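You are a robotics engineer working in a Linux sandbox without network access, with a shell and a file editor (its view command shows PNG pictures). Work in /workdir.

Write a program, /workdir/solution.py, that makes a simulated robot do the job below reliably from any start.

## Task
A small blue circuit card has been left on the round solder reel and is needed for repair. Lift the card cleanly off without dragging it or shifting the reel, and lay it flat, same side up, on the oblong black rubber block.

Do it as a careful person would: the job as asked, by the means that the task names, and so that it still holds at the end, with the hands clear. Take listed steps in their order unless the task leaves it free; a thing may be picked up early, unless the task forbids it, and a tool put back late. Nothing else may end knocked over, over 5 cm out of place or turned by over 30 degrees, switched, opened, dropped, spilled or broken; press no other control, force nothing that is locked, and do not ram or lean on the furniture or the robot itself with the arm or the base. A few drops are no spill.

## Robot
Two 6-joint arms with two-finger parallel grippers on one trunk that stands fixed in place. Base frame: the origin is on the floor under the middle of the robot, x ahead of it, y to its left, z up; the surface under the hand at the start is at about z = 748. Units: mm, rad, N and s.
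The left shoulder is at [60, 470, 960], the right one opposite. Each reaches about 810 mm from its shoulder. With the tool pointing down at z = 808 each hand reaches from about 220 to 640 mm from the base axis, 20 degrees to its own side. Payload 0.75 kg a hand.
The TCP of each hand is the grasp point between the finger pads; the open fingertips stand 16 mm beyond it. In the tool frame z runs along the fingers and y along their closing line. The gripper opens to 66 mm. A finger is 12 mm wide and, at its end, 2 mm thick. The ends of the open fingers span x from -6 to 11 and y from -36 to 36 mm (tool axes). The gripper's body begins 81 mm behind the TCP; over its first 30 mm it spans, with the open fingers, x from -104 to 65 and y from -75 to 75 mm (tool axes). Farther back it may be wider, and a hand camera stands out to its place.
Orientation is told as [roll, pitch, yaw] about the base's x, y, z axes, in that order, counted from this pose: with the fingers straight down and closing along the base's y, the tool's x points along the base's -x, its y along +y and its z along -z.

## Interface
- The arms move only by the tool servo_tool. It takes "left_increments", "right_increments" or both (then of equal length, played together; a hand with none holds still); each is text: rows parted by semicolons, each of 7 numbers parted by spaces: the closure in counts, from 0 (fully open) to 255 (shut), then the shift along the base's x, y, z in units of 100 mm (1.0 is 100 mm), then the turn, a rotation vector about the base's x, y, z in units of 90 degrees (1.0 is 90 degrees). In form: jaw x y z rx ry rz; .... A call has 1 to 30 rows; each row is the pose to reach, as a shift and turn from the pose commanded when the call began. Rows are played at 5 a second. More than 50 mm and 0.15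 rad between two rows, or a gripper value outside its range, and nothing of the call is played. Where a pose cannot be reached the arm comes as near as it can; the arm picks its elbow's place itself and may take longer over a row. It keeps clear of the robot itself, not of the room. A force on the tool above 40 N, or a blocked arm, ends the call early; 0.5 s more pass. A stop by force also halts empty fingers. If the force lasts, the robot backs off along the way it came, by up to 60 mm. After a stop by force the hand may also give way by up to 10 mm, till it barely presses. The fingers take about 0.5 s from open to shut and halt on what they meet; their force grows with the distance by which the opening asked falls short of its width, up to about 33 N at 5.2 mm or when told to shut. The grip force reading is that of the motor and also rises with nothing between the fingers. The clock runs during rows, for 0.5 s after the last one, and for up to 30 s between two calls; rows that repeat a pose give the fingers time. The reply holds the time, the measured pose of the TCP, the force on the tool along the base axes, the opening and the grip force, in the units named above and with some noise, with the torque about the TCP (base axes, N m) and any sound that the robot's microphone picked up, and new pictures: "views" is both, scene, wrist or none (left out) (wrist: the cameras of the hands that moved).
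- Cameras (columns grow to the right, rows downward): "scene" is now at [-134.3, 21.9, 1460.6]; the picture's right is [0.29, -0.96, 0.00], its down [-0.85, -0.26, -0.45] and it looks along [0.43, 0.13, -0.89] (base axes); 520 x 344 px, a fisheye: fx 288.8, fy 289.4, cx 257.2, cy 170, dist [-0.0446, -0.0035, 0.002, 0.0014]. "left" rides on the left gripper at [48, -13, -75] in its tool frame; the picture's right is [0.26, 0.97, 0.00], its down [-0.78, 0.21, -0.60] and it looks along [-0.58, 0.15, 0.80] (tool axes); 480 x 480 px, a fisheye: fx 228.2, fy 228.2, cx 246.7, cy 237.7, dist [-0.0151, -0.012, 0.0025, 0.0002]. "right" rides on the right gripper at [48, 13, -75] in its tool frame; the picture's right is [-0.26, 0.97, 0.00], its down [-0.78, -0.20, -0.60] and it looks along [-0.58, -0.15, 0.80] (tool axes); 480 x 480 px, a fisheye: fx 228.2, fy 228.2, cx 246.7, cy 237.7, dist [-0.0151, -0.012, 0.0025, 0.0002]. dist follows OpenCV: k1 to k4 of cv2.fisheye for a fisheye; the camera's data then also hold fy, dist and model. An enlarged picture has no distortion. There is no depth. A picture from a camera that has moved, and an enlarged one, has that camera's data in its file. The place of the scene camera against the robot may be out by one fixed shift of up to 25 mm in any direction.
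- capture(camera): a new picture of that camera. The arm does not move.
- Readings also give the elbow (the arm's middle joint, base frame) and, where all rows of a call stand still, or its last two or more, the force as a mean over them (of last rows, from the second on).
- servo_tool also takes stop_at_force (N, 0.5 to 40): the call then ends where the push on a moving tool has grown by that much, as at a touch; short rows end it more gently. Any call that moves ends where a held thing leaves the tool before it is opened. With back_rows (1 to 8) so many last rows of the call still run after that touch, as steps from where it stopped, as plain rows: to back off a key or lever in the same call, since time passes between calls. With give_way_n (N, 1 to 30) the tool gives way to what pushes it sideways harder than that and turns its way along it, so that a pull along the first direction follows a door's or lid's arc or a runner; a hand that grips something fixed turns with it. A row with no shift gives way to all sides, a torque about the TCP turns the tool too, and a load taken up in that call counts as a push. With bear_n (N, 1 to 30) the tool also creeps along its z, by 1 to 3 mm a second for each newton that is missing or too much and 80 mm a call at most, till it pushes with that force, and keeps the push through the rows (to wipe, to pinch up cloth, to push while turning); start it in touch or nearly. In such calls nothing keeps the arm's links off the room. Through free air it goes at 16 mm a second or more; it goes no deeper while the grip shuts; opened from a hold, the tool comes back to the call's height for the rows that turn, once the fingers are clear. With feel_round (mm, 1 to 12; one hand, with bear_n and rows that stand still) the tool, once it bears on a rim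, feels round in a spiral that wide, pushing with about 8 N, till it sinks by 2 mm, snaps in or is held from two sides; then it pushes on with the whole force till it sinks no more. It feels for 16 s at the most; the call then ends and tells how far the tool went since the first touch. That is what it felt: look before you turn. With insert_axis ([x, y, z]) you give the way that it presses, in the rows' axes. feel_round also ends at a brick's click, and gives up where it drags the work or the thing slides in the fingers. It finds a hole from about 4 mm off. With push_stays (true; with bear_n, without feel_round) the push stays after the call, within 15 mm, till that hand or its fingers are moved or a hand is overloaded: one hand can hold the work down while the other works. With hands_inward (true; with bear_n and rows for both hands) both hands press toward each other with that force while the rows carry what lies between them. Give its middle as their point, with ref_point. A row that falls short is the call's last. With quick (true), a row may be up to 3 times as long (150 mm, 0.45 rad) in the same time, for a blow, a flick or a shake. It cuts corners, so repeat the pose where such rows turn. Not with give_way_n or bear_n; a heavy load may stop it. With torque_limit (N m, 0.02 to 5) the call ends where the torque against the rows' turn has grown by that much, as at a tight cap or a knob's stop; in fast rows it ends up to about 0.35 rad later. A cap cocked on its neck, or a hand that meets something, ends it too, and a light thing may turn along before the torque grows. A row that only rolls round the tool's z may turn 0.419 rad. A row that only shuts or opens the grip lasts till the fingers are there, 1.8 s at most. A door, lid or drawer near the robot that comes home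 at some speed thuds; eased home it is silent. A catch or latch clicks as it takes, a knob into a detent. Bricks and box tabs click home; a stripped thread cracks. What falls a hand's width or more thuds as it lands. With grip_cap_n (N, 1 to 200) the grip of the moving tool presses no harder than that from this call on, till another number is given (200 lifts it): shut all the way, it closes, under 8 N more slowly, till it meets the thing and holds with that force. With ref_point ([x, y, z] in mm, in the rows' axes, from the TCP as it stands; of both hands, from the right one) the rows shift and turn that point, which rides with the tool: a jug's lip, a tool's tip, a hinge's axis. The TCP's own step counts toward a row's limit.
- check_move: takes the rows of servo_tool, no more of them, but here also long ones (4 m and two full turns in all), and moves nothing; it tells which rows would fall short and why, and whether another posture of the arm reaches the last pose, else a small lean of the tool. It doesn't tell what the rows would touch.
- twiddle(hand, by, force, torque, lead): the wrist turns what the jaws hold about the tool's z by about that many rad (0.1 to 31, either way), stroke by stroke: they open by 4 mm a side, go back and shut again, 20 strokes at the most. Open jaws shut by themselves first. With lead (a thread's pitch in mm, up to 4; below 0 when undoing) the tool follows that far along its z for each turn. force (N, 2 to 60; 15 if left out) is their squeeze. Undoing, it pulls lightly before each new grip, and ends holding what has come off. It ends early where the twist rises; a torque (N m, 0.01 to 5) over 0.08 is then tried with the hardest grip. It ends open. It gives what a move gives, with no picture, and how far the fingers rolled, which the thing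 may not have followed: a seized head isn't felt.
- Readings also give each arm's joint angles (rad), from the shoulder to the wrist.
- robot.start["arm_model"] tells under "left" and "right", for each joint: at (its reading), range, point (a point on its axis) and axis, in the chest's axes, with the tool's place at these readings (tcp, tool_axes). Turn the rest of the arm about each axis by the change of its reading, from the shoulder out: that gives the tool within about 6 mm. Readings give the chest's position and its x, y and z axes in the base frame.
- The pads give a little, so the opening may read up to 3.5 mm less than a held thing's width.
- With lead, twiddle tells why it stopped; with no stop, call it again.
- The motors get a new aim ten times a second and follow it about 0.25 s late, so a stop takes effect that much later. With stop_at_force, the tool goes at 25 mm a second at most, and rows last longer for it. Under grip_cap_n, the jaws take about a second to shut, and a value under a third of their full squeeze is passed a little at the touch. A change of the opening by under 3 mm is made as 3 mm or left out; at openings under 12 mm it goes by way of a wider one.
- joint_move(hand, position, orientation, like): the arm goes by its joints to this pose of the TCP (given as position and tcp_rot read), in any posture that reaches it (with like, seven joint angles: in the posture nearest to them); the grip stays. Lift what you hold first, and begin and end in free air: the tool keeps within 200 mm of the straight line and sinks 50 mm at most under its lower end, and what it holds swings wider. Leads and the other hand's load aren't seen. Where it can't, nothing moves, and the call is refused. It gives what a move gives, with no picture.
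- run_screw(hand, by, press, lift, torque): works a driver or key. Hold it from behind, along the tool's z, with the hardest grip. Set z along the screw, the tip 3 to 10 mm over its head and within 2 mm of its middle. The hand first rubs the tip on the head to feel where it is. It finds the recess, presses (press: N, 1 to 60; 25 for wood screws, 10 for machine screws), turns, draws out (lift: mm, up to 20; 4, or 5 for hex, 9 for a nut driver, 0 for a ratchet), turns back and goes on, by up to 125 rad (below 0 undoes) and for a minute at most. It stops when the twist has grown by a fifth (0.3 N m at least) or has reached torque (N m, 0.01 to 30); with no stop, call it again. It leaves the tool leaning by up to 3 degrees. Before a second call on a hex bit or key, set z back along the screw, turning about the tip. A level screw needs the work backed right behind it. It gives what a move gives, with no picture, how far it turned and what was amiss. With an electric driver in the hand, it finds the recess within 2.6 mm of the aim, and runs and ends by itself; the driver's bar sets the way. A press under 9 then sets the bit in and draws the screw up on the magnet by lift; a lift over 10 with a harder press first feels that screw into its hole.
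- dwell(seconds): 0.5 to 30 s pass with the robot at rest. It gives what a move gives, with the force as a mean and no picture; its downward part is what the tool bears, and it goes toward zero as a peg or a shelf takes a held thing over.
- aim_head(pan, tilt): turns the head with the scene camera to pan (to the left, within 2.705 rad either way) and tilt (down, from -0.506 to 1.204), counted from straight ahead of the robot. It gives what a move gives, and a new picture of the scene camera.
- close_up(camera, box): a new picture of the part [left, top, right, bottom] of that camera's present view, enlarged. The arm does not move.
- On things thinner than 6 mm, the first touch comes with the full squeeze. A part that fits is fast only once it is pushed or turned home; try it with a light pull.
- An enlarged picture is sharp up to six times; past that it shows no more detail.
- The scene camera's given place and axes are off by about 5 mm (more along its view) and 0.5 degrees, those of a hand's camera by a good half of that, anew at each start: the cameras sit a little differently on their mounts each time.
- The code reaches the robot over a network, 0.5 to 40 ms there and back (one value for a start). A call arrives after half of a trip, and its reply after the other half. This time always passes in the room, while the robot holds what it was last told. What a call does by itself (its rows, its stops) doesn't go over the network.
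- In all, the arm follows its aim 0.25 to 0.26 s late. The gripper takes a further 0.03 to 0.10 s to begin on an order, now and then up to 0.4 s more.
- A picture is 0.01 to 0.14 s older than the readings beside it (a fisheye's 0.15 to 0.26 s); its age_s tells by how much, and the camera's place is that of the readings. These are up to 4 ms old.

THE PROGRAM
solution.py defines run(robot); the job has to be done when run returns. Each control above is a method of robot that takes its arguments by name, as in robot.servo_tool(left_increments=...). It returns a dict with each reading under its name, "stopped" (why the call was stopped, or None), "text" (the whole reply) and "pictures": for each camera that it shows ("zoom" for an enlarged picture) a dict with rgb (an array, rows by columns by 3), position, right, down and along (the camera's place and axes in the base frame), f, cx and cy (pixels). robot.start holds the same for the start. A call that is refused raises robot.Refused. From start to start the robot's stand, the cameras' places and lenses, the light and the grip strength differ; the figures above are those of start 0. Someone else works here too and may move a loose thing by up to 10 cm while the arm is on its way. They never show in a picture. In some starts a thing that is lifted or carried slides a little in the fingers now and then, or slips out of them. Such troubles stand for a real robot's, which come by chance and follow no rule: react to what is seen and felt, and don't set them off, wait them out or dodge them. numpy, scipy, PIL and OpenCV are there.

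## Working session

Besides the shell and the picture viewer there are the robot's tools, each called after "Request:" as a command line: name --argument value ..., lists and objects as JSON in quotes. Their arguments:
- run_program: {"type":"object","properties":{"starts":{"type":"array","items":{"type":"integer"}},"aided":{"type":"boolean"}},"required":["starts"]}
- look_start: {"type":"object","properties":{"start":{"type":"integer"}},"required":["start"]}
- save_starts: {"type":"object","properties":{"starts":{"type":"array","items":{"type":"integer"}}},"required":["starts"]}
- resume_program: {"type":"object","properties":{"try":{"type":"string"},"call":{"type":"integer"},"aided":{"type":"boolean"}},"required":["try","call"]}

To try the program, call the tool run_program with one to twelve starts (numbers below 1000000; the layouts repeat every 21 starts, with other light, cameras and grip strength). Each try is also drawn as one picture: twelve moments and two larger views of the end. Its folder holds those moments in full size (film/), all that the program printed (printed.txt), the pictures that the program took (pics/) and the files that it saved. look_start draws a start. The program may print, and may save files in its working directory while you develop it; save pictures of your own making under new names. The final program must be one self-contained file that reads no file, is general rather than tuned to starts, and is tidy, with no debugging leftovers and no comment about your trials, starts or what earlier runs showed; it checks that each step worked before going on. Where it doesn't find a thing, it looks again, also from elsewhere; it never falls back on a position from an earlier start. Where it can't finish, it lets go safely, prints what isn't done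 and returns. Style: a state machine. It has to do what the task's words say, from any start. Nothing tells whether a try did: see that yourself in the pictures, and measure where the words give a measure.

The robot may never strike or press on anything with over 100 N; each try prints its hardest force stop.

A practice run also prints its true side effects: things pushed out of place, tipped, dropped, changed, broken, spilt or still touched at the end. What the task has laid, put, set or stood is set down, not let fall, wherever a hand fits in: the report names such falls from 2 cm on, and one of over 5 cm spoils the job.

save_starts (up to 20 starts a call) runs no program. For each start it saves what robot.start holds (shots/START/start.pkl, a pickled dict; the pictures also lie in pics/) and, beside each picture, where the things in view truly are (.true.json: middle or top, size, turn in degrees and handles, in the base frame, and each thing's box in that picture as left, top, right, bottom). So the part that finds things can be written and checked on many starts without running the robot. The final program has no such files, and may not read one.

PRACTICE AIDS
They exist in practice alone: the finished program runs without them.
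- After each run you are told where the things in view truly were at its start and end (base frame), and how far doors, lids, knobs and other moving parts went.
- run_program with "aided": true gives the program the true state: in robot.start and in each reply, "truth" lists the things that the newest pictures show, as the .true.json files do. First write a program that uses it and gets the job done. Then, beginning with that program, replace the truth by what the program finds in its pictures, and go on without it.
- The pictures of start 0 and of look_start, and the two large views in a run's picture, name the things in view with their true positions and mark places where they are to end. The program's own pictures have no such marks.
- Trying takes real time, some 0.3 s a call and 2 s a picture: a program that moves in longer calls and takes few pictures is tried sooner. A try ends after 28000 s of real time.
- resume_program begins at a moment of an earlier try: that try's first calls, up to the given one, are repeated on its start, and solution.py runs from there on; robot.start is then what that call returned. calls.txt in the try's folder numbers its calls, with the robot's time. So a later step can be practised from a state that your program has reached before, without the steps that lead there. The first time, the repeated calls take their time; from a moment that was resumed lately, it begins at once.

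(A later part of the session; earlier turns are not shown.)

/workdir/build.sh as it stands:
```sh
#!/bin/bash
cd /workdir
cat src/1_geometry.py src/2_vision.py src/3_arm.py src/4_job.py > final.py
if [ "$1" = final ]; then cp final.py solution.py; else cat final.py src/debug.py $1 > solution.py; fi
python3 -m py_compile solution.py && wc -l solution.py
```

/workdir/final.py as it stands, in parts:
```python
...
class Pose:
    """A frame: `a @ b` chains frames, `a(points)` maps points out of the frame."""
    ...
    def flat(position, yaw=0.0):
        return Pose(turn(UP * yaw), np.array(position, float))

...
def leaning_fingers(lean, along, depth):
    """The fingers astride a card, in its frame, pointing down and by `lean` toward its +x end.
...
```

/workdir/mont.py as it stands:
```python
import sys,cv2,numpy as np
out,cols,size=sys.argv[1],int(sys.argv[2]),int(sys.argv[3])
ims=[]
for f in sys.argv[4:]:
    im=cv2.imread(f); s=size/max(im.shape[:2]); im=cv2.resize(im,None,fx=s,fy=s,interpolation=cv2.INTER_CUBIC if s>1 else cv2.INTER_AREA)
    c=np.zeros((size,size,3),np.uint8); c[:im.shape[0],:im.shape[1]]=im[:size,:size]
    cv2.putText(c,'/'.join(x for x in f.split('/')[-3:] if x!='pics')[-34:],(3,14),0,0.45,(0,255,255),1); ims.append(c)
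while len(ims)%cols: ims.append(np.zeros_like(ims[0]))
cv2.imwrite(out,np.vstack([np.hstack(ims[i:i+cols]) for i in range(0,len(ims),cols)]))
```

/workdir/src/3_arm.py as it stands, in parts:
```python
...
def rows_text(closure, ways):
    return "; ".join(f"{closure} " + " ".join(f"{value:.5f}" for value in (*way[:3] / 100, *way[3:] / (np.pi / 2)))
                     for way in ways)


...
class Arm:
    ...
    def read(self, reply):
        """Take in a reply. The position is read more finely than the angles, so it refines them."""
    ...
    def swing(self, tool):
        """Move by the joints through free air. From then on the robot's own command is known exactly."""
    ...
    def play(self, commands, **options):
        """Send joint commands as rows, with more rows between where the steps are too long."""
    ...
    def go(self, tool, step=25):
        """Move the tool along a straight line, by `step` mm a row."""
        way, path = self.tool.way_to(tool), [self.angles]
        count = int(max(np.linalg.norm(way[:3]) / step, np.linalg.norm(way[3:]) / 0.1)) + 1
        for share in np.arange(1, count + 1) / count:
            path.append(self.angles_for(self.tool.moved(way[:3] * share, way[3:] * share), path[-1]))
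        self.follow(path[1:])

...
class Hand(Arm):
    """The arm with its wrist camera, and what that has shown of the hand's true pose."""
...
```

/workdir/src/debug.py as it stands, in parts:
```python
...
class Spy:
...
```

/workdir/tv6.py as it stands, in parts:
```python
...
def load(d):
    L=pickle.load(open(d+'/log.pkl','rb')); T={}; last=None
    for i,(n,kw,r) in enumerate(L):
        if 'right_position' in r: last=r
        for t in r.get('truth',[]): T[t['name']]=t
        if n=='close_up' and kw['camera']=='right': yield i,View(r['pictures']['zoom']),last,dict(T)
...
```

```bash
cd /workdir && cut -c1-260 runs/014_start0/trace.txt
```

```text
SURVEY
   2 t=2.9 swing [ 336.1 -113.1 1105.8] sag [  0 -20 -19  -2   8   0]
  -> FIND_CARD card - block [390.4  81.1 765.0] y102.0 s0.0 q [0.91, 0.42, 0.83, 0.0, 1.94, 0.91] op 66.0 0.1 | blue [477.0, -14.0, 788.0] y-92.0 t0 sold [487.0, -24.0, 775.0] y-90.0 t0 blac [385.0, 75.0, 766.0] y-80.0 t0
FIND_CARD
   5 t=6.6 swing [ 465.0  -30.9 1032.7] sag [  1 -20 -22  -1   4   2]
   6 t=9.8 want [  29.0   32.0 -158.4] got [  28.6   33.9 -154.3] dq [   8  216  123   21 -332 -105] err [-3  4  5  0 -1 -2] sag [ -1 -17 -19  -1   3   1] op 66.0
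   9 t=13.0 want [-14.0   1.0 -32.7] got [-13.2   1.2 -39.2] dq [  20  -30  167    9 -133   -8] err [  0 -15  10   4   1  -4] sag [ -1 -30 -14   1   4  -2] op 66.0
      calibrated True [-1.1  0.4  2.9]
      level 2.49 tilt [ 1.3 -2.0  0.6]
  -> APPROACH card [478.0 -12.2 787.6] y88.7 s0.0 block [379.1  78.8 763.6] y101.0 s0.0 q [0.75, 0.96, 0.82, 0.35, 1.08, 2.22] op 66.0 0.0 | blue [477.0, -14.0, 788.0] y-92.0 t0 sold [487.0, -24.0, 775.0] y-90.0 t0 blac [385.0, 75.0, 766.0] y-80.0 t0
APPROACH
   14 t=16.1 jaws 42 moved [-0.0 -0.3  1.0] dq [ 0 -1 -3 -2  5  0] op 42.0 blue [477.0, -14.0, 788.0] y-92.0 t0 sold [487.0, -24.0, 775.0] y-90.0 t0 blac [385.0, 75.0, 766.0] y-80.0 t0
   15 t=18.2 want [ -2.5  -0.5 -15.8] got [ -1.2  -0.9 -14.2] dq [ 27  35 -34 -95  19  63] err [ 2 -1  6 -1 -5  2] sag [  0 -30 -10   1   1  -1] op 42.0
      level 0.26 tilt [ 1.1 -2.1  0.5]
   17 t=20.8 want [ -1.6   0.2 -15.7] got [ -2.2   1.1 -14.0] dq [  1  20  14   7 -28  -9] err [-2  2  2  0 -3  3] sag [ -1 -29  -9   1  -1   1] op 42.0
      level 0.20 tilt [ 1.3 -2.0  0.6]
      level 0.08 tilt [ 1.2 -2.0  0.6]
   20 t=23.2 want [  0.6  -0.6 -11.7] got [  0.7  -0.5 -12.7] dq [  0  16   8   0 -24  -2] err [ 0  0 -3  0  5  0] sag [ -1 -29 -10   1   2   1] op 42.0
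      level 0.22 tilt [ 1.0 -1.9  0.5]
  -> GRIP_CARD card [477.7 -11.8 787.1] y88.7 s0.0 block [379.1  78.8 763.6] y101.0 s0.0 q [0.78, 1.03, 0.8, 0.26, 1.06, 2.27] op 42.0 0.1 | blue [477.0, -14.0, 788.0] y-92.0 t0 sold [487.0, -24.0, 775.0] y-90.0 t0 blac [385.0, 75.0, 766.0] y-80.0 t0
     cornerB in card [18.6 -0.1 -6.8] lean 18.1 yaxis [0.1 0.3] card in block [-107.7  -79.5   23.5]
GRIP_CARD
   22 t=24.3 jaws 36 moved [-0.1  0.0 -0.0] dq [0 0 1 0 0 0] op 36.8 blue [477.0, -14.0, 788.0] y-92.0 t0 sold [487.0, -24.0, 775.0] y-90.0 t0 blac [385.0, 75.0, 766.0] y-80.0 t0
   23 t=25.7 jaws 0 moved [-0.1 -0.0  0.0] dq [0 0 0 0 0 0] op 31.4 blue [477.0, -14.0, 788.0] y-92.0 t0 sold [487.0, -24.0, 775.0] y-90.0 t0 blac [385.0, 75.0, 766.0] y-80.0 t0
  -> LIFT card [477.6 -11.9 787.5] y88.8 s0.2 block [379.1  78.8 763.6] y101.0 s0.0 q [0.78, 1.03, 0.8, 0.26, 1.06, 2.27] op 31.4 8.3 | blue [477.0, -14.0, 788.0] y-92.0 t0 sold [487.0, -24.0, 775.0] y-90.0 t0 blac [385.0, 75.0, 766.0] y-80.0 t0
     cornerB in card [18.5  0.1 -7.0] lean 18.0 yaxis [0.0 0.1] card in block [-107.8  -79.4   23.8]
LIFT
   25 t=28.0 want [0.7 0.7 4.0] got [1.5 1.3 8.1] dq [ 0 -6  0  0  0  0] err [  0   2  10   2 -10   0] sag [ -1 -28 -10   1   2   1] op 31.4
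   26 t=30.1 want [-1.5 -1.3  6.9] got [-1.6 -1.8  5.5] dq [  0 -13   0  -2  20   9] err [ 0 -4  4  3 -4 -5] sag [ -1 -31 -10   2   0  -2] op 31.4
  -> CARRY card [477.6 -12.4 801.0] y88.6 s1.1 block [379.1  78.8 763.6] y101.0 s0.0 q [0.78, 1.01, 0.79, 0.25, 1.09, 2.28] op 31.4 8.6 | blue [477.0, -15.0, 802.0] y-92.0 t1 sold [487.0, -24.0, 775.0] y-90.0 t0 blac [385.0, 75.0, 766.0] y-80.0 t0
     cornerB in card [18.6  0.1 -6.9] lean 18.4 yaxis [-0.1 -0.8] card in block [-108.3  -79.4   37.3]
CARRY
   28 t=33.1 want [-86.4  12.2   1.2] got [-86.0  13.2   3.7] dq [ 104 -172  337   74 -120 -177] err [ 0  3  2 -1  0 -1] sag [ -1 -28  -9   2   0  -2] op 31.4
   31 t=36.6 want [ -9.8  76.5 -12.9] got [ -8.8  76.7 -11.9] dq [ 100  301 -552  -81  205  193] err [ 1 -4 11  1 -6 -1] sag [  0 -31  -3   3  -4  -3] op 31.4
  -> LOWER card [394.5   1.3 804.7] y100.9 s1.0 block [384.8  77.8 768.9] y100.7 s0.0 q [0.98, 1.14, 0.56, 0.25, 1.18, 2.3] op 31.4 9.1 | blue [386.0, 74.0, 794.0] y-80.0 t0 sold [487.0, -24.0, 775.0] y-90.0 t0 blac [385.0, 75.0, 766.0] y-80.0 t0
LOWER
   33 t=39.2 want [ -1.2   0.6 -14.9] got [ -0.8   1.4 -12.9] dq [  1  30 -11   6 -12 -16] err [ 1  4 -4 -5  4  4] sag [  0 -28  -5   0  -1   0] op 31.4
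      nudge [ 0.6 -2.1 -0.4] [ 2.2  1.7 -0.6] blue [385.0, 76.0, 781.0] y-80.0 t0 sold [487.0, -24.0, 775.0] y-90.0 t0 blac [385.0, 75.0, 766.0] y-80.0 t0
   35 t=41.2 want [ 0.6 -2.1  0.5] got [ 1.0 -0.3  5.8] dq [-9  0  0 21 11  0] err [ -1   0  16   1 -10   1] sag [  0 -28  -5   0  -7   0] op 31.4
      nudge [-1.6 -0.7 -9.0] [-0.7 -1.0 -0.1] blue [386.0, 75.0, 787.0] y-80.0 t1 sold [487.0, -24.0, 775.0] y-90.0 t0 blac [385.0, 75.0, 766.0] y-80.0 t0
   37 t=43.8 want [-1.6 -0.8 -8.9] got [ 1.0  0.4 -8.2] dq [  8   0  26 -22 -26   6] err [ 2 -3  7 -1  6 -1] sag [  1 -28  -1   0  -3  -1] op 31.4
      nudge [-2.0 -3.0 -0.3] [2.0 1.8 0.3] blue [387.0, 76.0, 778.0] y-80.0 t0 sold [487.0, -24.0, 775.0] y-90.0 t0 blac [385.0, 75.0, 766.0] y-80.0 t0
   39 t=46.0 want [-2.0 -2.9  0.5] got [-1.7 -1.9  6.0] dq [ -9   0   0  31  22 -16] err [ -2   4  10   6 -10  -2] sag [  0 -28  -1   4  -9  -2] op 31.4
      nudge [ 0.3 -0.6 -4.2] [ 2.3  0.6 -1.1] blue [385.0, 74.0, 784.0] y-80.0 t1 sold [487.0, -24.0, 775.0] y-90.0 t0 blac [385.0, 75.0, 766.0] y-80.0 t0
   41 t=48.2 want [ 0.5 -0.4 -4.2] got [ 1.5  0.1 -5.4] dq [-10   0  20  36 -19  -9] err [ 1 -2 -2 -3  9  5] sag [  1 -28  -2   2  -4   0] op 31.4
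      nudge [-0.9 -0.2  1.7] [ 0.3 -1.3 -0.2] blue [386.0, 74.0, 778.0] y-80.0 t3 sold [487.0, -24.0, 775.0] y-90.0 t0 blac [385.0, 75.0, 766.0] y-80.0 t0
   43 t=50.2 want [-0.7  0.6  0.3] got [-1.0  0.3 -2.4] dq [ 0  0  0  5  0 -7] err [ 0 -2 -6 -1  6  7] sag [  1 -28  -2   1  -4   5] op 31.4
      nudge [-0.6  0.9  3.3] [-2.3 -2.6 -0.3] blue [385.0, 75.0, 776.0] y-80.0 t3 sold [487.0, -24.0, 775.0] y-90.0 t0 blac [385.0, 75.0, 766.0] y-80.0 t0
   45 t=52.5 want [-0.3  0.9  3.8] got [-0.2  1.1  4.7] dq [ 21   0 -24 -74  18  47] err [ 0  2 -2 -1  1 -3] sag [  1 -28  -3   0  -4   3] op 31.4
      nudge [ 0.2 -1.7 -0.6] [2.3 1.8 0.1] blue [386.0, 75.0, 781.0] y-80.0 t0 sold [487.0, -24.0, 775.0] y-90.0 t0 blac [385.0, 75.0, 766.0] y-80.0 t0
   47 t=54.5 want [ 0.5 -1.4 -0.4] got [1.4 0.1 4.6] dq [-18   0  10  59   0 -34] err [ 0  1 14  0 -8 -6] sag [  1 -28   6   0  -4  -1] op 31.4
      nudge [-0.9 -1.6 -5.3] [ 0.7 -0.7 -0.3] blue [387.0, 76.0, 785.0] y-80.0 t3 sold [487.0, -24.0, 775.0] y-90.0 t0 blac [385.0, 75.0, 766.0] y-80.0 t0
   49 t=56.7 want [-0.8 -1.6 -5.4] got [-1.2 -2.5 -6.5] dq [  0   0  17   0 -11  -6] err [ 0  2 -6  1  1  1] sag [  1 -28   2   0  -3   0] op 31.4
      nudge [0.2 0.5 0.6] [ 2.6  0.2 -0.5] blue [385.0, 73.0, 780.0] y-80.0 t1 sold [487.0, -24.0, 775.0] y-90.0 t0 blac [385.0, 75.0, 766.0] y-80.0 t0
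   51 t=58.7 want [0.2 0.9 0.3] got [-0.3 -0.7 -2.9] dq [ 0  0  0  3 -4  4] err [  0   0 -10   3   4  -3] sag [  1 -28   2   2  -1  -2] op 31.4
      nudge [ 0.6  1.4 -2.4] [ 2.3 -0.2  0.1] blue [385.0, 73.0, 777.0] y-81.0 t2 sold [487.0, -24.0, 775.0] y-90.0 t0 blac [385.0, 75.0, 766.0] y-80.0 t0
   53 t=60.9 want [ 0.5  1.6 -2.4] got [ 0.1  0.4 -2.2] dq [  0   0  11   6 -21 -12] err [ 1  0  1  1 -9  0] sag [  1 -28   3   3  -6  -2] op 31.4
   55 t=63.3 want [-0.4 -0.6 -2.5] got [ 0.3 -0.9 -3.4] dq [0 4 0 0 0 0] err [ 1  1 -6  0  6 -2] sag [  1 -26   3   3  -6  -2] op 31.4
   56 t=65.6 want [-0.4 -0.6 -2.5] got [ 0.5 -0.5 -0.6] dq [0 4 0 0 0 0] err [  1  13 -22  -3  18   2] sag [  1 -16   3   3  -6  -2] op 31.4
   57 t=68.0 want [-0.4 -0.6 -2.5] got [ 0.6 -1.3  0.1] dq [0 4 0 0 0 0] err [  3  13 -18  -6  10   2] sag [ 1 -6  3  3 -6 -2] op 31.4
  -> RELEASE card [385.3  76.6 773.7] y100.5 s0.1 block [385.2  78.7 768.9] y101.1 s0.0 q [0.96, 1.15, 0.63, 0.32, 1.11, 2.25] op 31.4 8.0 | blue [386.0, 70.0, 772.0] y-81.0 t1 sold [481.0, -19.0, 775.0] y-90.0 t0 blac [385.0, 76.0, 766.0] y-80.0 t0
     cornerB in card [ 16.1  -0.6 -11.0] lean 20.7 yaxis [-0.6 -2.3] card in block [-2.1  0.3  4.9]
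RELEASE
   58 t=68.9 jaws 36 moved [-0.5 -0.5  0.2] dq [ 0  0 -1 -2  5 -1] op 35.2 blue [386.0, 70.0, 772.0] y-81.0 t0 sold [481.0, -18.0, 775.0] y-90.0 t0 blac [385.0, 76.0, 766.0] y-80.0 t0
   59 t=69.8 jaws 42 moved [0.6 0.3 0.2] dq [-1 -2  4  3 -6 -2] op 42.2 blue [386.0, 70.0, 772.0] y-81.0 t0 sold [480.0, -17.0, 775.0] y-90.0 t0 blac [385.0, 76.0, 766.0] y-81.0 t0
   60 t=72.1 want [1.2 1.8 8.0] got [ 0.4 -0.6 -0.0] dq [  0 -12   0   0   0   0] err [  1  -4 -17  -2  13   5] sag [ 1 -9  3  3 -6 -2] op 42.2
   61 t=74.5 want [1.3 1.8 8.0] got [ 0.3 -1.5  0.8] dq [  0 -12   0   0   0   0] err [  2  -4 -14  -1   4   5] sag [  1 -13   3   3  -6  -2] op 42.2
   62 t=76.8 want [1.3 1.8 8.0] got [-0.4 -0.7 -0.7] dq [  0 -12   0   0   0   0] err [  1  -9 -10  -2   5   4] sag [  1 -20   3   3  -6  -2] op 42.2
   63 t=79.2 want [1.3 1.8 8.0] got [ 0.5 -0.5  0.1] dq [  0 -12   0   0   0   0] err [  2  -7 -11  -3   8   5] sag [  1 -26   3   3  -6  -2] op 42.2
   64 t=81.5 want [1.3 1.8 8.0] got [ 0.2 -0.9 -0.3] dq [  0 -12   0   0   0   0] err [  1  -5 -17  -4  12   7] sag [  1 -29   3   3  -6  -2] op 42.2
   65 t=83.9 want [1.3 1.8 8.0] got [ 0.4 -0.6  2.4] dq [  0 -13   0   0   0   0] err [  1   1 -19   0  12   5] sag [  1 -29   3   3  -6  -2] op 42.2
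   66 t=86.2 want [1.3 1.7 8.0] got [-0.5 -0.8 -0.3] dq [  0 -13   0   0   0   0] err [  0  -6 -14   0   8   2] sag [  1 -34   3   3  -6  -2] op 42.2
   67 t=88.5 want [1.3 1.8 8.0] got [-0.1  0.9  4.2] dq [  0 -13   0   0   0   0] err [  0  -1 -10  -5   7   7] sag [  1 -35   3   3  -6  -2] op 42.2
   68 t=91.1 want [-0.0 -0.0 30.0] got [-0.4 -0.1 31.1] dq [  0 -43 -16 -11  56  23] err [  0   8 -12  -2   8   2] sag [  1 -29  -4   2  -1  -1] op 42.2
  -> VERIFY card [385.3  76.6 773.7] y100.5 s0.1 block [385.2  78.7 768.9] y101.1 s0.0 q [0.95, 1.03, 0.75, 0.33, 1.08, 2.23] op 42.2 0.1 | blue [386.0, 71.0, 772.0] y-81.0 t0 sold [475.0, -12.0, 775.0] y-90.0 t0 blac [385.0, 76.0, 766.0] y-81.0 t0
VERIFY
   70 t=93.7 want [-0.0 -0.0 80.0] got [ 0.4  0.1 77.8] dq [   0  -57 -156  -28  203   73] err [-1 -8 10  5 -5 -2] sag [  1 -35   2   5  -4  -3] op 42.2
  -> DONE card [386.7  74.0 771.2] y99.7 s0.7 block [385.2  78.7 768.9] y101.1 s0.0 q [0.95, 0.98, 0.58, 0.3, 1.29, 2.3] op 42.2 0.0 | blue [386.0, 71.0, 772.0] y-81.0 t0 sold [475.0, -12.0, 775.0] y-90.0 t0 blac [385.0, 76.0, 766.0] y-81.0 t0
```

```bash
cd /workdir && cut -c1-260 runs/014_start1/trace.txt | tail -42; cut -c1-260 runs/014_start2/trace.txt | tail -32
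```

```text
   5 t=7.1 swing [ 438.9    4.1 1032.6] sag [ -1 -30  -1   1  -5   3]
   6 t=10.4 want [  15.1   19.0 -158.3] got [  13.7   18.6 -161.0] dq [   4   81  382   35 -448 -138] err [ -1   4 -17  -2  12   1] sag [ -2 -26 -12   0   3   4] op 66.0
   9 t=13.6 want [-25.7  21.5 -12.3] got [-24.2  20.3 -16.4] dq [ 66 -11  62 -34 -88 119] err [ 3 -7  0 -1  4 -3] sag [  0 -32 -12   0   5   2] op 66.0
      calibrated True [-2.8 -1.5  0.8]
      level 6.36 tilt [-4.4 -4.1 -2.0]
  -> APPROACH card [431.6  23.4 796.2] y86.2 s0.0 block [338.5 118.7 775.7] y97.9 s0.0 q [0.87, 0.89, 0.91, 0.3, 1.01, 2.39] op 66.0 0.1 | blue [428.0, 35.0, 788.0] y-92.0 t0 sold [437.0, 26.0, 775.0] y-90.0 t0 blac [335.0, 125.0, 766.0] y-80.0 t0
APPROACH
   14 t=16.8 jaws 42 moved [ 0.0 -0.6 -0.3] dq [ 1 -1  2 -5  0  3] op 42.1 blue [428.0, 35.0, 788.0] y-92.0 t0 sold [437.0, 26.0, 775.0] y-90.0 t0 blac [335.0, 125.0, 766.0] y-80.0 t0
   15 t=19.1 want [  5.8  -2.2 -23.6] got [  6.2  -0.7 -18.9] dq [ -59   16  101  249 -116 -206] err [-1  4  8  1 -6  3] sag [  0 -29  -7   0   1   4] op 42.1
      level 0.63 tilt [-4.4 -4.8 -2.0]
   17 t=21.9 want [  4.7  -0.8 -14.8] got [  4.3  -1.2 -13.9] dq [ -5  25   6  15 -37  -1] err [ 0  1  2  2 -7 -1] sag [  0 -28  -6   1  -3   3] op 42.1
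      level 0.12 tilt [-4.4 -4.7 -2.0]
      level 0.15 tilt [-4.5 -4.7 -2.0]
   20 t=24.4 want [  1.0   0.7 -11.1] got [ 1.7  0.9 -9.3] dq [  1  20   1   6 -22  -6] err [ 1  3 -1 -2  2 -4] sag [  0 -25  -6   0  -2   1] op 42.1
      level 0.19 tilt [-4.6 -4.5 -2.1]
      nudge [-0.4 -0.1 -1.8] [-0.3  0.1  0.2] blue [428.0, 35.0, 788.0] y-92.0 t0 sold [437.0, 26.0, 775.0] y-90.0 t0 blac [335.0, 125.0, 766.0] y-80.0 t0
   22 t=26.4 want [-0.4 -0.2 -1.5] got [-0.2  0.4 -1.2] dq [  5   0   0 -23  -4  18] err [-1  0  0  1  4 -5] sag [  0 -25  -6   1   1  -2] op 42.1
      level 0.17 tilt [-4.7 -4.4 -2.2]
  -> GRIP_CARD card [436.6  24.6 799.6] y84.7 s0.0 block [338.5 118.7 775.7] y97.9 s0.0 q [0.81, 0.94, 1.01, 0.54, 0.84, 2.21] op 42.1 0.0 | blue [428.0, 35.0, 788.0] y-92.0 t0 sold [437.0, 26.0, 775.0] y-90.0 t0 blac [335.0, 125.0, 766.0] y-80.0 t0
     cornerB in card [21.1 -1.0 -5.0] lean 28.3 yaxis [-0.7  0.8] card in block [-106.6  -84.3   23.9]
GRIP_CARD
   24 t=27.6 jaws 36 moved [-0.1 -0.4 -0.4] dq [ 0  0  0 -2  1  2] op 35.0 blue [428.0, 35.0, 788.0] y-92.0 t0 sold [437.0, 26.0, 775.0] y-90.0 t0 blac [335.0, 125.0, 766.0] y-80.0 t0
   25 t=29.0 jaws 0 moved [-0.3  0.3  0.1] dq [ 1  0  0  0  0 -2] op 31.5 blue [428.0, 35.0, 788.0] y-93.0 t0 sold [437.0, 26.0, 775.0] y-90.0 t0 blac [335.0, 125.0, 766.0] y-80.0 t0
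  -> LIFT card [436.7  23.9 799.6] y83.9 s0.3 block [338.5 118.7 775.7] y97.9 s0.0 q [0.81, 0.94, 1.01, 0.54, 0.84, 2.21] op 31.5 8.4 | blue [428.0, 35.0, 788.0] y-93.0 t0 sold [437.0, 26.0, 775.0] y-90.0 t0 blac [335.0, 125.0, 766.0] y-80.0 t0
     cornerB in card [21.5 -0.0 -5.2] lean 28.4 yaxis [0.1 0.7] card in block [-107.4  -84.3   23.9]
LIFT
   27 t=31.4 want [0.6 0.7 4.0] got [ 0.3 -0.1  0.5] dq [ 0 -6  0  0  0  0] err [ 0 -5 -1  2  1  2] sag [  0 -29  -6   1   1  -2] op 31.5
   28 t=34.2 want [0.6 0.7 4.0] got [-0.1 -0.3  1.1] dq [ 0 -6  0  0  0  0] err [ 0 -3 -2  1  0  2] sag [  0 -32  -6   1   1  -2] op 31.5
   29 t=36.6 want [0.6 0.7 4.0] got [ 0.4 -0.2  0.7] dq [ 0 -6  0  0  0  0] err [ 0 -6  3  6 -3 -4] sag [  0 -36  -6   1   1  -2] op 31.5
   30 t=38.9 want [0.6 0.7 4.0] got [0.7 0.0 3.5] dq [ 0 -6  0  0  0  0] err [ 0  1 -2  3  0  0] sag [  0 -36  -6   1   1  -2] op 31.5
   31 t=41.3 want [-1.3  0.6  9.2] got [-1.3  0.3 10.8] dq [  0 -12  -8  -1  24  20] err [ 0  4 -3  3  0  3] sag [  0 -33  -7   2   1   0] op 31.5
  -> CARRY card [436.7  23.4 816.0] y84.1 s0.6 block [338.5 118.7 775.7] y97.9 s0.0 q [0.81, 0.91, 1.01, 0.53, 0.87, 2.22] op 31.5 7.8 | blue [429.0, 34.0, 805.0] y-93.0 t1 sold [437.0, 26.0, 775.0] y-90.0 t0 blac [335.0, 125.0, 766.0] y-80.0 t0
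     cornerB in card [21.5 -0.1 -4.9] lean 28.7 yaxis [0.1 0.7] card in block [-107.8  -84.2   40.3]
CARRY
   33 t=44.5 want [-91.5  16.2   1.1] got [-92.4  17.0  -0.0] dq [ 113 -105  206   98  -21 -209] err [-2 -4  4  0 -2 -3] sag [ -1 -36  -5   3   1  -2] op 31.5
   36 t=48.2 want [ 1.9 76.8 -9.6] got [ 4.0 77.3 -5.3] dq [  81  298 -555 -139  159  279] err [ 2  2  9  2 -5 -2] sag [  0 -34   1   4  -3  -4] op 31.5
  -> LOWER card [348.5  40.8 815.7] y97.9 s0.4 block [349.9 117.6 783.0] y96.2 s0.1 q [1.01, 1.1, 0.65, 0.48, 1.01, 2.3] op 31.5 8.3 | blue [344.0, 128.0, 798.0] y-82.0 t1 sold [437.0, 26.0, 775.0] y-90.0 t0 blac [335.0, 125.0, 766.0] y-80.0 t0
LOWER
  -> GIVE_UP card [352.2 117.7 810.7] y96.1 s0.1 block [349.9 117.6 783.0] y96.2 s0.1 q [1.01, 1.1, 0.65, 0.48, 1.01, 2.3] op 31.5 8.3 | blue [344.0, 128.0, 798.0] y-82.0 t1 sold [437.0, 26.0, 775.0] y-90.0 t0 blac [335.0, 125.0, 766.0] y-80.0 t0
     cornerB in card [21.6 -0.1 -4.8] lean 28.8 yaxis [0.1 1.1] card in block [-0.1 -2.2 27.7]
GIVE_UP
  -> DONE card [352.2 117.7 810.7] y96.1 s0.1 block [349.9 117.6 783.0] y96.2 s0.1 q [1.01, 1.1, 0.65, 0.48, 1.01, 2.3] op 31.5 8.3 | blue [344.0, 128.0, 798.0] y-82.0 t1 sold [437.0, 26.0, 775.0] y-90.0 t0 blac [335.0, 125.0, 766.0] y-80.0 t0
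      level 0.26 tilt [-3.7  0.0 -1.7]
   17 t=20.5 want [  1.1  -0.2 -12.9] got [  2.4   1.7 -13.9] dq [ -1  23  -1   2 -19 -13] err [ 0 -8 12 -1  0 -2] sag [ -1 -29  -5   3   0  -5] op 42.2
      level 0.30 tilt [-4.0  0.1 -1.8]
      nudge [-1.3 -1.5  0.7] [-0.3  0.3  0.1] blue [428.0, -15.0, 788.0] y-92.0 t0 sold [437.0, -24.0, 775.0] y-90.0 t0 blac [335.0, 75.0, 766.0] y-80.0 t0
   19 t=22.4 want [-1.4 -1.1 -0.3] got [-1.5 -1.7 -0.1] dq [0 0 0 0 9 0] err [ 1  1  0  0 -3  1] sag [ -1 -29  -5   3  -2  -5] op 42.2
      level 0.08 tilt [-3.9  0.1 -1.8]
      level 0.03 tilt [-3.9  0.1 -1.8]
      nudge [ 0.4  0.1 -9.0] [ 0.2 -0.2 -0.1] blue [428.0, -15.0, 788.0] y-92.0 t0 sold [437.0, -24.0, 775.0] y-90.0 t0 blac [335.0, 75.0, 766.0] y-80.0 t0
   22 t=25.1 want [ 0.3 -0.2 -8.9] got [-0.1  0.8 -8.2] dq [  0   0  34   7 -52 -11] err [ 0  1  0 -6  1  8] sag [ -1 -29  -5  -1  -2   0] op 42.2
      level 0.07 tilt [-3.9  0.0 -1.8]
  -> GRIP_CARD card [429.9 -20.0 793.0] y85.8 s0.0 block [337.1  76.0 769.5] y97.4 s0.0 q [0.81, 0.9, 1.05, 0.3, 0.99, 2.33] op 42.2 0.0 | blue [428.0, -15.0, 788.0] y-92.0 t0 sold [437.0, -24.0, 775.0] y-90.0 t0 blac [335.0, 75.0, 766.0] y-80.0 t0
     cornerB in card [19.4  0.4 -5.2] lean 18.8 yaxis [0.3 0.5] card in block [-107.1  -79.7   23.5]
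GRIP_CARD
   24 t=26.2 jaws 36 moved [0.5 0.3 0.1] dq [ 0  0  1  0 -4 -2] op 36.2 blue [428.0, -15.0, 788.0] y-92.0 t0 sold [437.0, -24.0, 775.0] y-90.0 t0 blac [335.0, 75.0, 766.0] y-80.0 t0
   25 t=27.6 jaws 0 moved [ 0.7 -0.7  0.2] dq [ 0  0 -3 -6  3  5] op 31.4 blue [429.0, -15.0, 788.0] y-92.0 t0 sold [437.0, -24.0, 775.0] y-90.0 t0 blac [335.0, 75.0, 766.0] y-80.0 t0
  -> LIFT card [430.7 -20.0 793.1] y86.1 s0.1 block [337.1  76.0 769.5] y97.4 s0.0 q [0.81, 0.9, 1.04, 0.3, 0.99, 2.34] op 31.4 8.7 | blue [429.0, -15.0, 788.0] y-92.0 t0 sold [437.0, -24.0, 775.0] y-90.0 t0 blac [335.0, 75.0, 766.0] y-80.0 t0
     cornerB in card [19.1  0.0 -4.9] lean 18.7 yaxis [-0.2  0.6] card in block [-107.2  -80.5   23.5]
LIFT
   27 t=29.9 want [0.7 0.8 4.0] got [0.7 0.2 1.7] dq [ 0 -7  0  0  0  0] err [ 0 -4  0  2  1  2] sag [ -1 -32  -5  -1  -2   0] op 31.4
   28 t=32.3 want [0.7 0.8 4.0] got [1.9 1.3 5.4] dq [ 0 -7  0  0  0  0] err [ 0  3 -2  0  7  3] sag [ -1 -30  -5  -1  -2   0] op 31.4
   29 t=34.6 want [-2.6 -1.5  7.9] got [-2.8 -2.6  7.4] dq [  0 -10 -10  -3  38  16] err [ 0  3 -6  2  3 -1] sag [  0 -28  -9   1   0  -1] op 31.4
  -> CARRY card [430.5 -21.0 807.5] y86.0 s0.2 block [337.1  76.0 769.5] y97.4 s0.0 q [0.81, 0.88, 1.04, 0.29, 1.02, 2.35] op 31.4 8.5 | blue [429.0, -16.0, 803.0] y-92.0 t0 sold [437.0, -24.0, 775.0] y-90.0 t0 blac [335.0, 75.0, 766.0] y-80.0 t0
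     cornerB in card [19.1 -0.0 -4.7] lean 18.8 yaxis [-0.2  0.8] card in block [-108.2  -80.2   37.9]
CARRY
   31 t=37.6 want [-86.3  17.6   1.1] got [-84.5  18.0   0.8] dq [ 129 -119  228   39  -87 -114] err [ 2 -2  2 -1  5  1] sag [  1 -29  -7   0   3  -1] op 31.4
   34 t=41.0 want [-10.3  75.7 -13.6] got [ -9.2  75.6 -12.8] dq [  92  268 -480  -60  187  167] err [ 1 -1  6  3 -4  3] sag [  1 -30  -4   2   0   1] op 31.4
  -> LOWER card [349.4  -3.0 807.9] y97.2 s0.6 block [339.2  72.6 771.4] y97.5 s0.0 q [1.03, 1.03, 0.78, 0.27, 1.12, 2.4] op 31.4 9.2 | blue [337.0, 79.0, 789.0] y-80.0 t1 sold [437.0, -24.0, 775.0] y-90.0 t0 blac [335.0, 75.0, 766.0] y-80.0 t0
LOWER
  -> GIVE_UP card [340.3  72.3 795.6] y97.8 s0.4 block [339.2  72.6 771.4] y97.5 s0.0 q [1.03, 1.03, 0.78, 0.27, 1.12, 2.4] op 31.4 9.2 | blue [337.0, 79.0, 789.0] y-80.0 t1 sold [437.0, -24.0, 775.0] y-90.0 t0 blac [335.0, 75.0, 766.0] y-80.0 t0
     cornerB in card [19.1  0.1 -4.9] lean 18.7 yaxis [-0.2  0.7] card in block [-0.5 -1.1 24.1]
GIVE_UP
  -> DONE card [340.3  72.3 795.6] y97.8 s0.4 block [339.2  72.6 771.4] y97.5 s0.0 q [1.03, 1.03, 0.78, 0.27, 1.12, 2.4] op 31.4 9.2 | blue [337.0, 79.0, 789.0] y-80.0 t1 sold [437.0, -24.0, 775.0] y-90.0 t0 blac [335.0, 75.0, 766.0] y-80.0 t0
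```

```bash
cd /workdir && ls runs/014_start0/film && python3 - <<'EOF'
import pickle
L=pickle.load(open('runs/014_start0/log.pkl','rb'))
for i in range(30,71):
    n,k,r=L[i]
    T={t['name']:t for t in r.get('truth',[])}
    g=lambda n:(T[n]['centre'],T[n].get('yaw'),T[n].get('tilt')) if n in T else None
    if n!='close_up': print(i,r['right_position'],r['right_tcp_rot'],r['right_joint angles'],r['right_force'],g('solder reel'),g('hot-air gun'))
EOF
python3 mont.py v/a.png 2 600 $(ls runs/014_start0/pics/*zoom.png | tail -3) $(ls runs/014_start0/film/* | sed -n 10p)
```

```text
00_0s.png
01_4s.png
02_16s.png
03_23s.png
04_37s.png
05_44s.png
06_57s.png
07_63s.png
08_74s.png
09_82s.png
10_94s.png
11_94s.png
31 [382.6, 93.0, 804.7] [0.025, 0.351, -1.379] [0.981, 1.141, 0.0, 0.559, 0.246, 1.18, 2.299] [-15.2, -21.0, -1.5] ([487.0, -24.0, 775.0], -90.0, 0) ([429.0, 138.0, 789.0], -61.0, 19)
33 [381.8, 94.4, 791.8] [0.023, 0.356, -1.366] [0.981, 1.168, 0.0, 0.552, 0.257, 1.164, 2.279] [1.7, 1.2, -1.5] ([487.0, -24.0, 775.0], -90.0, 0) ([429.0, 138.0, 789.0], -61.0, 19)
35 [382.8, 94.1, 797.6] [0.005, 0.368, -1.377] [0.974, 1.166, 0.0, 0.536, 0.278, 1.185, 2.278] [7.8, 13.6, 2.3] ([487.0, -24.0, 775.0], -90.0, 0) ([429.0, 138.0, 789.0], -61.0, 19)
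37 [383.8, 94.5, 789.4] [0.024, 0.36, -1.375] [0.979, 1.169, 0.0, 0.555, 0.257, 1.152, 2.285] [12.3, 18.3, -0.5] ([487.0, -24.0, 775.0], -90.0, 0) ([429.0, 138.0, 789.0], -61.0, 19)
39 [382.1, 92.6, 795.4] [-0.002, 0.367, -1.375] [0.972, 1.166, 0.0, 0.545, 0.281, 1.183, 2.271] [-17.4, -24.8, 0.5] ([487.0, -24.0, 775.0], -90.0, 0) ([429.0, 138.0, 789.0], -61.0, 19)
41 [383.6, 92.7, 790.0] [-0.021, 0.394, -1.395] [0.96, 1.168, 0.0, 0.567, 0.319, 1.155, 2.257] [-14.8, -21.1, -1.0] ([487.0, -24.0, 775.0], -90.0, 0) ([429.0, 138.0, 789.0], -61.0, 19)
43 [382.6, 93.0, 787.6] [-0.021, 0.398, -1.384] [0.96, 1.169, 0.0, 0.572, 0.326, 1.148, 2.243] [13.5, 19.3, -0.6] ([487.0, -24.0, 775.0], -90.0, 0) ([429.0, 138.0, 789.0], -61.0, 19)
45 [382.4, 94.1, 792.3] [0.019, 0.354, -1.38] [0.981, 1.166, 0.0, 0.55, 0.253, 1.166, 2.293] [-11.0, -16.2, -0.4] ([487.0, -24.0, 775.0], -90.0, 0) ([429.0, 138.0, 789.0], -61.0, 19)
47 [383.8, 94.2, 796.9] [-0.016, 0.394, -1.391] [0.963, 1.166, 0.0, 0.545, 0.312, 1.173, 2.265] [7.4, 11.6, 1.5] ([487.0, -24.0, 775.0], -90.0, 0) ([429.0, 138.0, 789.0], -61.0, 19)
49 [382.6, 91.7, 790.4] [-0.019, 0.384, -1.388] [0.963, 1.164, 0.0, 0.569, 0.311, 1.162, 2.258] [5.7, 7.2, 1.2] ([487.0, -24.0, 775.0], -90.0, 0) ([429.0, 137.0, 789.0], -61.0, 19)
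51 [382.3, 91.0, 787.5] [-0.023, 0.382, -1.4] [0.963, 1.164, 0.0, 0.579, 0.311, 1.154, 2.265] [-14.3, -20.3, -0.3] ([487.0, -24.0, 775.0], -90.0, 0) ([429.0, 137.0, 789.0], -61.0, 19)
53 [382.4, 91.4, 785.3] [-0.019, 0.389, -1.392] [0.962, 1.164, 0.0, 0.588, 0.316, 1.141, 2.253] [-16.1, -23.3, 1.2] ([486.0, -23.0, 775.0], -90.0, 0) ([430.0, 137.0, 789.0], -61.0, 19)
55 [382.7, 90.5, 781.9] [-0.021, 0.386, -1.396] [0.962, 1.166, 0.0, 0.593, 0.316, 1.134, 2.255] [13.3, 16.5, 4.2] ([485.0, -22.0, 775.0], -90.0, 0) ([430.0, 136.0, 789.0], -61.0, 19)
56 [383.2, 90.0, 781.3] [-0.019, 0.391, -1.403] [0.96, 1.157, 0.0, 0.616, 0.319, 1.117, 2.253] [15.8, 22.7, 0.0] ([484.0, -21.0, 775.0], -90.0, 0) ([431.0, 135.0, 789.0], -61.0, 19)
57 [383.8, 88.7, 781.4] [-0.021, 0.395, -1.408] [0.958, 1.148, 0.0, 0.634, 0.325, 1.107, 2.251] [9.2, 11.7, 2.8] ([481.0, -19.0, 775.0], -90.0, 0) ([433.0, 132.0, 789.0], -60.0, 19)
58 [383.3, 88.2, 781.6] [-0.023, 0.391, -1.405] [0.958, 1.148, 0.0, 0.634, 0.323, 1.112, 2.25] [-11.8, -17.9, 2.9] ([481.0, -18.0, 775.0], -90.0, 0) ([434.0, 132.0, 789.0], -60.0, 19)
59 [383.9, 88.5, 781.8] [-0.021, 0.396, -1.406] [0.956, 1.147, 0.0, 0.637, 0.326, 1.105, 2.248] [5.4, 6.8, 1.5] ([480.0, -17.0, 775.0], -90.0, 0) ([434.0, 132.0, 789.0], -60.0, 18)
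60 [384.3, 87.9, 781.8] [-0.019, 0.4, -1.407] [0.955, 1.138, 0.0, 0.654, 0.328, 1.093, 2.243] [9.0, 13.4, 3.3] ([479.0, -16.0, 775.0], -90.0, 0) ([434.0, 132.0, 789.0], -60.0, 19)
61 [384.6, 86.4, 782.6] [-0.017, 0.398, -1.405] [0.955, 1.129, 0.0, 0.668, 0.33, 1.089, 2.238] [-18.3, -24.2, 2.8] ([478.0, -15.0, 775.0], -90.0, 0) ([434.0, 132.0, 790.0], -60.0, 18)
62 [384.2, 85.7, 781.9] [-0.017, 0.4, -1.403] [0.953, 1.127, 0.0, 0.677, 0.332, 1.082, 2.234] [10.3, 14.0, 0.2] ([477.0, -14.0, 775.0], -90.0, 0) ([434.0, 132.0, 790.0], -60.0, 18)
63 [384.7, 85.2, 782.0] [-0.016, 0.402, -1.403] [0.951, 1.121, 0.0, 0.689, 0.335, 1.075, 2.229] [4.6, 5.6, -2.1] ([476.0, -13.0, 775.0], -90.0, 0) ([434.0, 132.0, 789.0], -60.0, 18)
64 [384.9, 84.3, 781.7] [-0.014, 0.407, -1.401] [0.951, 1.114, 0.0, 0.707, 0.339, 1.063, 2.222] [18.1, 26.8, -4.7] ([475.0, -12.0, 775.0], -90.0, 0) ([434.0, 132.0, 789.0], -60.0, 19)
65 [385.3, 83.7, 784.1] [-0.005, 0.408, -1.398] [0.949, 1.1, 0.0, 0.726, 0.339, 1.051, 2.217] [-1.5, -2.6, -1.8] ([475.0, -12.0, 775.0], -90.0, 0) ([434.0, 132.0, 790.0], -60.0, 18)
66 [384.8, 82.9, 783.8] [-0.005, 0.409, -1.4] [0.949, 1.094, 0.0, 0.74, 0.339, 1.042, 2.215] [-9.6, -12.0, -3.7] ([475.0, -12.0, 775.0], -90.0, 0) ([434.0, 132.0, 790.0], -60.0, 18)
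67 [384.7, 83.8, 788.0] [0.002, 0.417, -1.395] [0.949, 1.082, 0.0, 0.75, 0.344, 1.035, 2.208] [16.3, 21.6, -2.6] ([475.0, -12.0, 775.0], -90.0, 0) ([434.0, 132.0, 790.0], -60.0, 18)
68 [384.3, 83.7, 819.1] [0.004, 0.421, -1.395] [0.951, 1.031, 0.0, 0.745, 0.335, 1.082, 2.229] [-0.7, -0.7, -0.9] ([475.0, -12.0, 775.0], -90.0, 0) ([434.0, 132.0, 790.0], -60.0, 18)
70 [384.7, 83.8, 896.9] [0.003, 0.415, -1.394] [0.951, 0.983, 0.0, 0.579, 0.302, 1.29, 2.304] [13.3, 18.8, 2.8] ([475.0, -12.0, 775.0], -90.0, 0) ([434.0, 132.0, 790.0], -60.0, 18)
```

View /workdir/v/a.png

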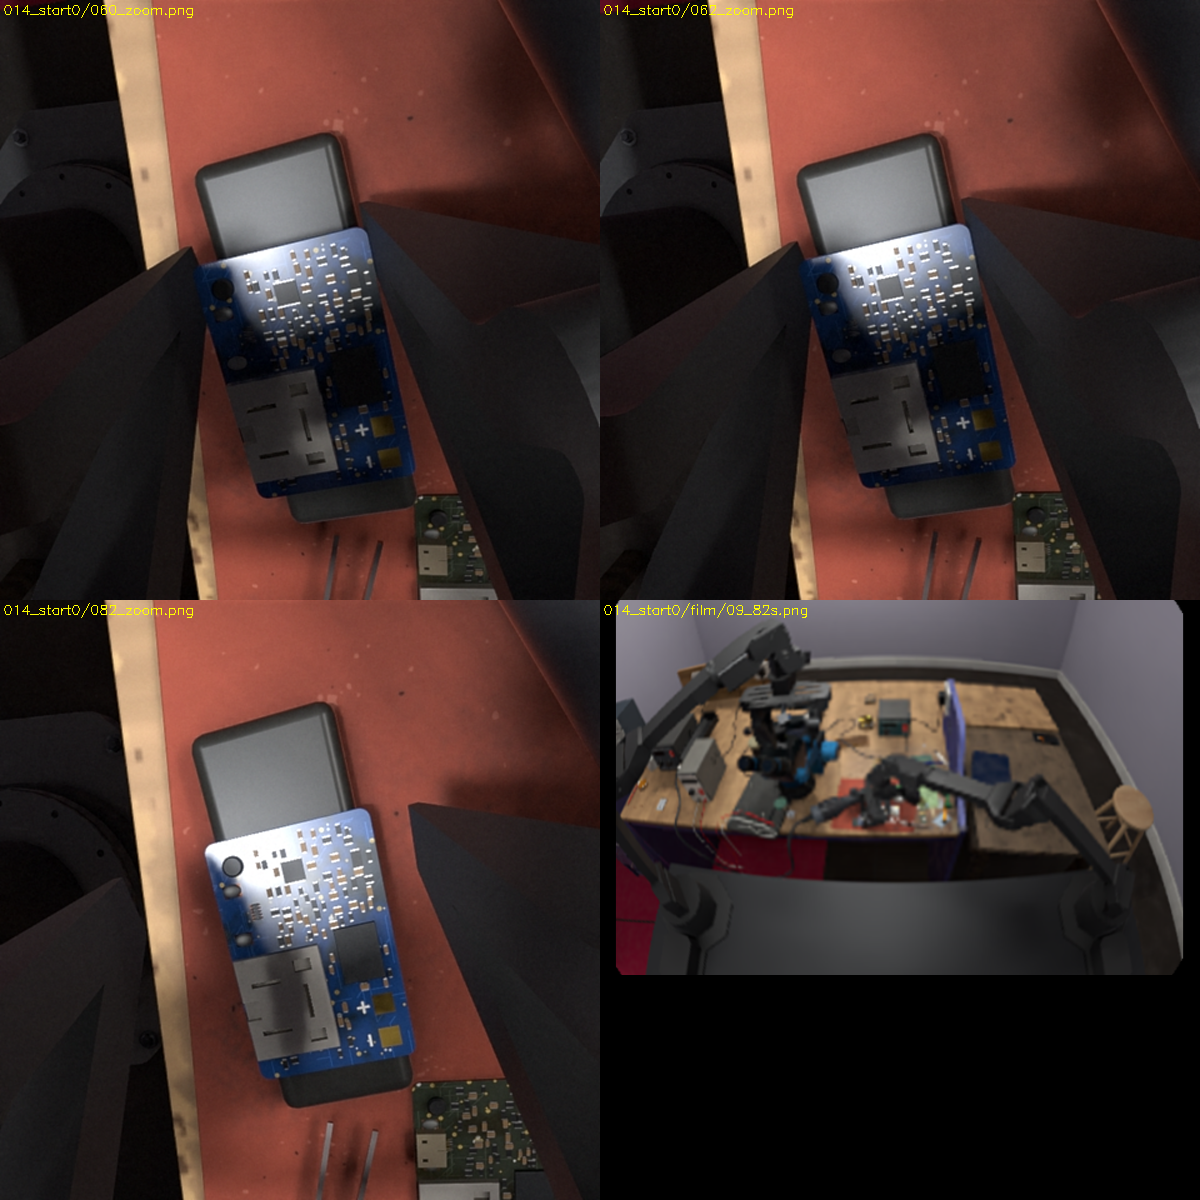

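```bash
cd /workdir && cat > src/exp2.py <<'EOF'

def run(robot):
    robot=Spy(robot); h=Hand(robot); out=[]
    def rec(tag):
        r=h.reply; w=np.r_[np.array(r['right_force'])/1000,r['right_torque']]
        out.append((tag,r['t'],h.command.copy(),h.angles.copy(),h.jacobian.T@w,h.tool.p.copy()))
    P=lambda x,y,z,yaw=90,lean=22: Pose.flat([x,y,z],np.radians(yaw))@leaning_fingers(np.radians(lean),0,0)
    robot.servo_tool(left_increments=rows_text(0,[np.r_[0,0,10*k,0,0,0] for k in range(1,7)]))
    h.swing(P(400,-30,1020)); h.go(P(440,-10,870))
    for name,pose in (('far',P(383,88,840,100,19)),('near',P(400,-10,840,100,19))):
        h.go(pose); rec(name)
        for k in range(8): h.read(robot.dwell(seconds=0.5)); rec('dwell')
        for k in range(10): h.play([h.command]*2); rec('still')
        for k in range(8):
            h.play([h.command+h.SHOULDER*0.004*(1 if k%2 else -1)]*2); rec('sh')
        for k in range(8):
            h.play([h.command+np.eye(6)[5]*0.02*(1 if k%2 else -1)]*2); rec('roll')
    pickle.dump(out,open('out.pkl','wb'))
EOF
./build.sh src/exp2.py
```

```text
971 solution.py
```

Request:
run_program --starts '[0]' --aided true

```text
start 0: the program ran to its end; ended at 76 s after 73 calls; force stops 0; side effects: none; picture: runs/015_start0/film.png
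truly, at the start (base frame, mm): blue spare phone board middle [478.0, -15.0, 788.0], turned -92.0 degrees; black hard rubber block middle [385.0, 75.0, 766.0], turned -80.0 degrees; solder reel middle [487.0, -24.0, 775.0], turned -90.0 degrees; zoom knob middle [395.0, 265.0, 947.0], turned to 60.0 degrees (shut 0.0, open 240.0); microscope head middle [426.0, 260.0, 939.0], slid to -0.5 (shut -20.0, open 30.0); ring lamp dial middle [378.0, 267.0, 866.0], turned to 0.0 degrees (shut 0.0, open 180.0); gold screwdriver middle [423.0, -139.0, 767.0], turned -9.0 degrees; small phone display middle [394.0, -128.0, 761.0], turned -136.0 degrees; syringe plunger middle [450.0, -148.0, 780.0], slid to 0.0 (shut 0.0, open 45.0); steel tweezers leaf middle [373.0, -45.0, 767.0], turned to -0.0 degrees (shut 0.0, open 4.0); steel tweezers middle [380.0, -36.0, 767.0], turned 77.0 degrees; hot-air gun middle [428.0, 139.0, 789.0], turned -61.0 degrees; narrow charging board middle [405.0, -76.0, 762.0], turned -171.0 degrees; grey rubber boot middle [412.0, -158.0, 762.0], turned -115.0 degrees; cream paper strip middle [421.0, -104.0, 760.0], its own corners [[408.0, -99.0, 760.0], [408.0, -109.0, 760.0], [434.0, -109.0, 760.0], [434.0, -99.0, 760.0]], 100% lying open; paper scrap middle [449.0, -128.0, 760.0], its own corners [[433.0, -117.0, 760.0], [431.0, -134.0, 760.0], [465.0, -138.0, 760.0], [467.0, -121.0, 760.0]], 100% lying open
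truly, at the end (base frame, mm): blue spare phone board middle [477.0, -14.0, 788.0], turned -92.0 degrees; black hard rubber block middle [385.0, 75.0, 766.0], turned -80.0 degrees; solder reel middle [487.0, -24.0, 775.0], turned -90.0 degrees; phone board middle [421.0, 14.0, 764.0], turned -89.0 degrees; steel tweezers middle [380.0, -36.0, 767.0], turned 77.0 degrees; steel tweezers leaf middle [373.0, -45.0, 767.0], turned to -0.0 degrees (shut 0.0, open 4.0); burnt charging port middle [408.0, 24.0, 765.0], turned -89.0 degrees; small shield can middle [435.0, -66.0, 761.0], turned -90.0 degrees; narrow charging board middle [405.0, -76.0, 762.0], turned -171.0 degrees; scrap microphone board middle [451.0, -78.0, 763.0], turned -162.0 degrees; red silicone mat middle [450.0, 52.0, 761.0], turned -90.0 degrees; cream paper strip middle [421.0, -104.0, 760.0], its own corners [[408.0, -99.0, 760.0], [408.0, -109.0, 760.0], [434.0, -109.0, 760.0], [434.0, -99.0, 760.0]], 100% lying open; green wiping cloth middle [475.0, -94.0, 764.0], its own corners [[436.0, -66.0, 762.0], [437.0, -124.0, 763.0], [511.0, -120.0, 768.0], [514.0, -68.0, 768.0]], 93% lying open; small phone display middle [394.0, -128.0, 761.0], turned -136.0 degrees; gold screwdriver middle [423.0, -139.0, 767.0], turned -9.0 degrees; paper scrap middle [449.0, -128.0, 760.0], its own corners [[433.0, -117.0, 760.0], [431.0, -134.0, 760.0], [465.0, -138.0, 760.0], [467.0, -121.0, 760.0]], 100% lying open
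truly, parts that move: zoom knob turns from 0 (shut) to 240 (open) degrees: 60 at the start, 60 to 60 on the way, 60 at the end; microscope head slides from -20 (shut) to 30 (open) mm: -0.5 at the start, -0.5 to -0.5 on the way, -0.5 at the end; ring lamp dial turns from 0 (shut) to 180 (open) degrees: 0 at the start, 0 to 0 on the way, 0 at the end; syringe plunger slides from 0 (shut) to 45 (open) mm: 0 at the start, 0 to 0 on the way, 0 at the end; steel tweezers leaf turns from 0 (shut) to 4 (open) degrees: -0 at the start, -0 to -0 on the way, -0 at the end
```

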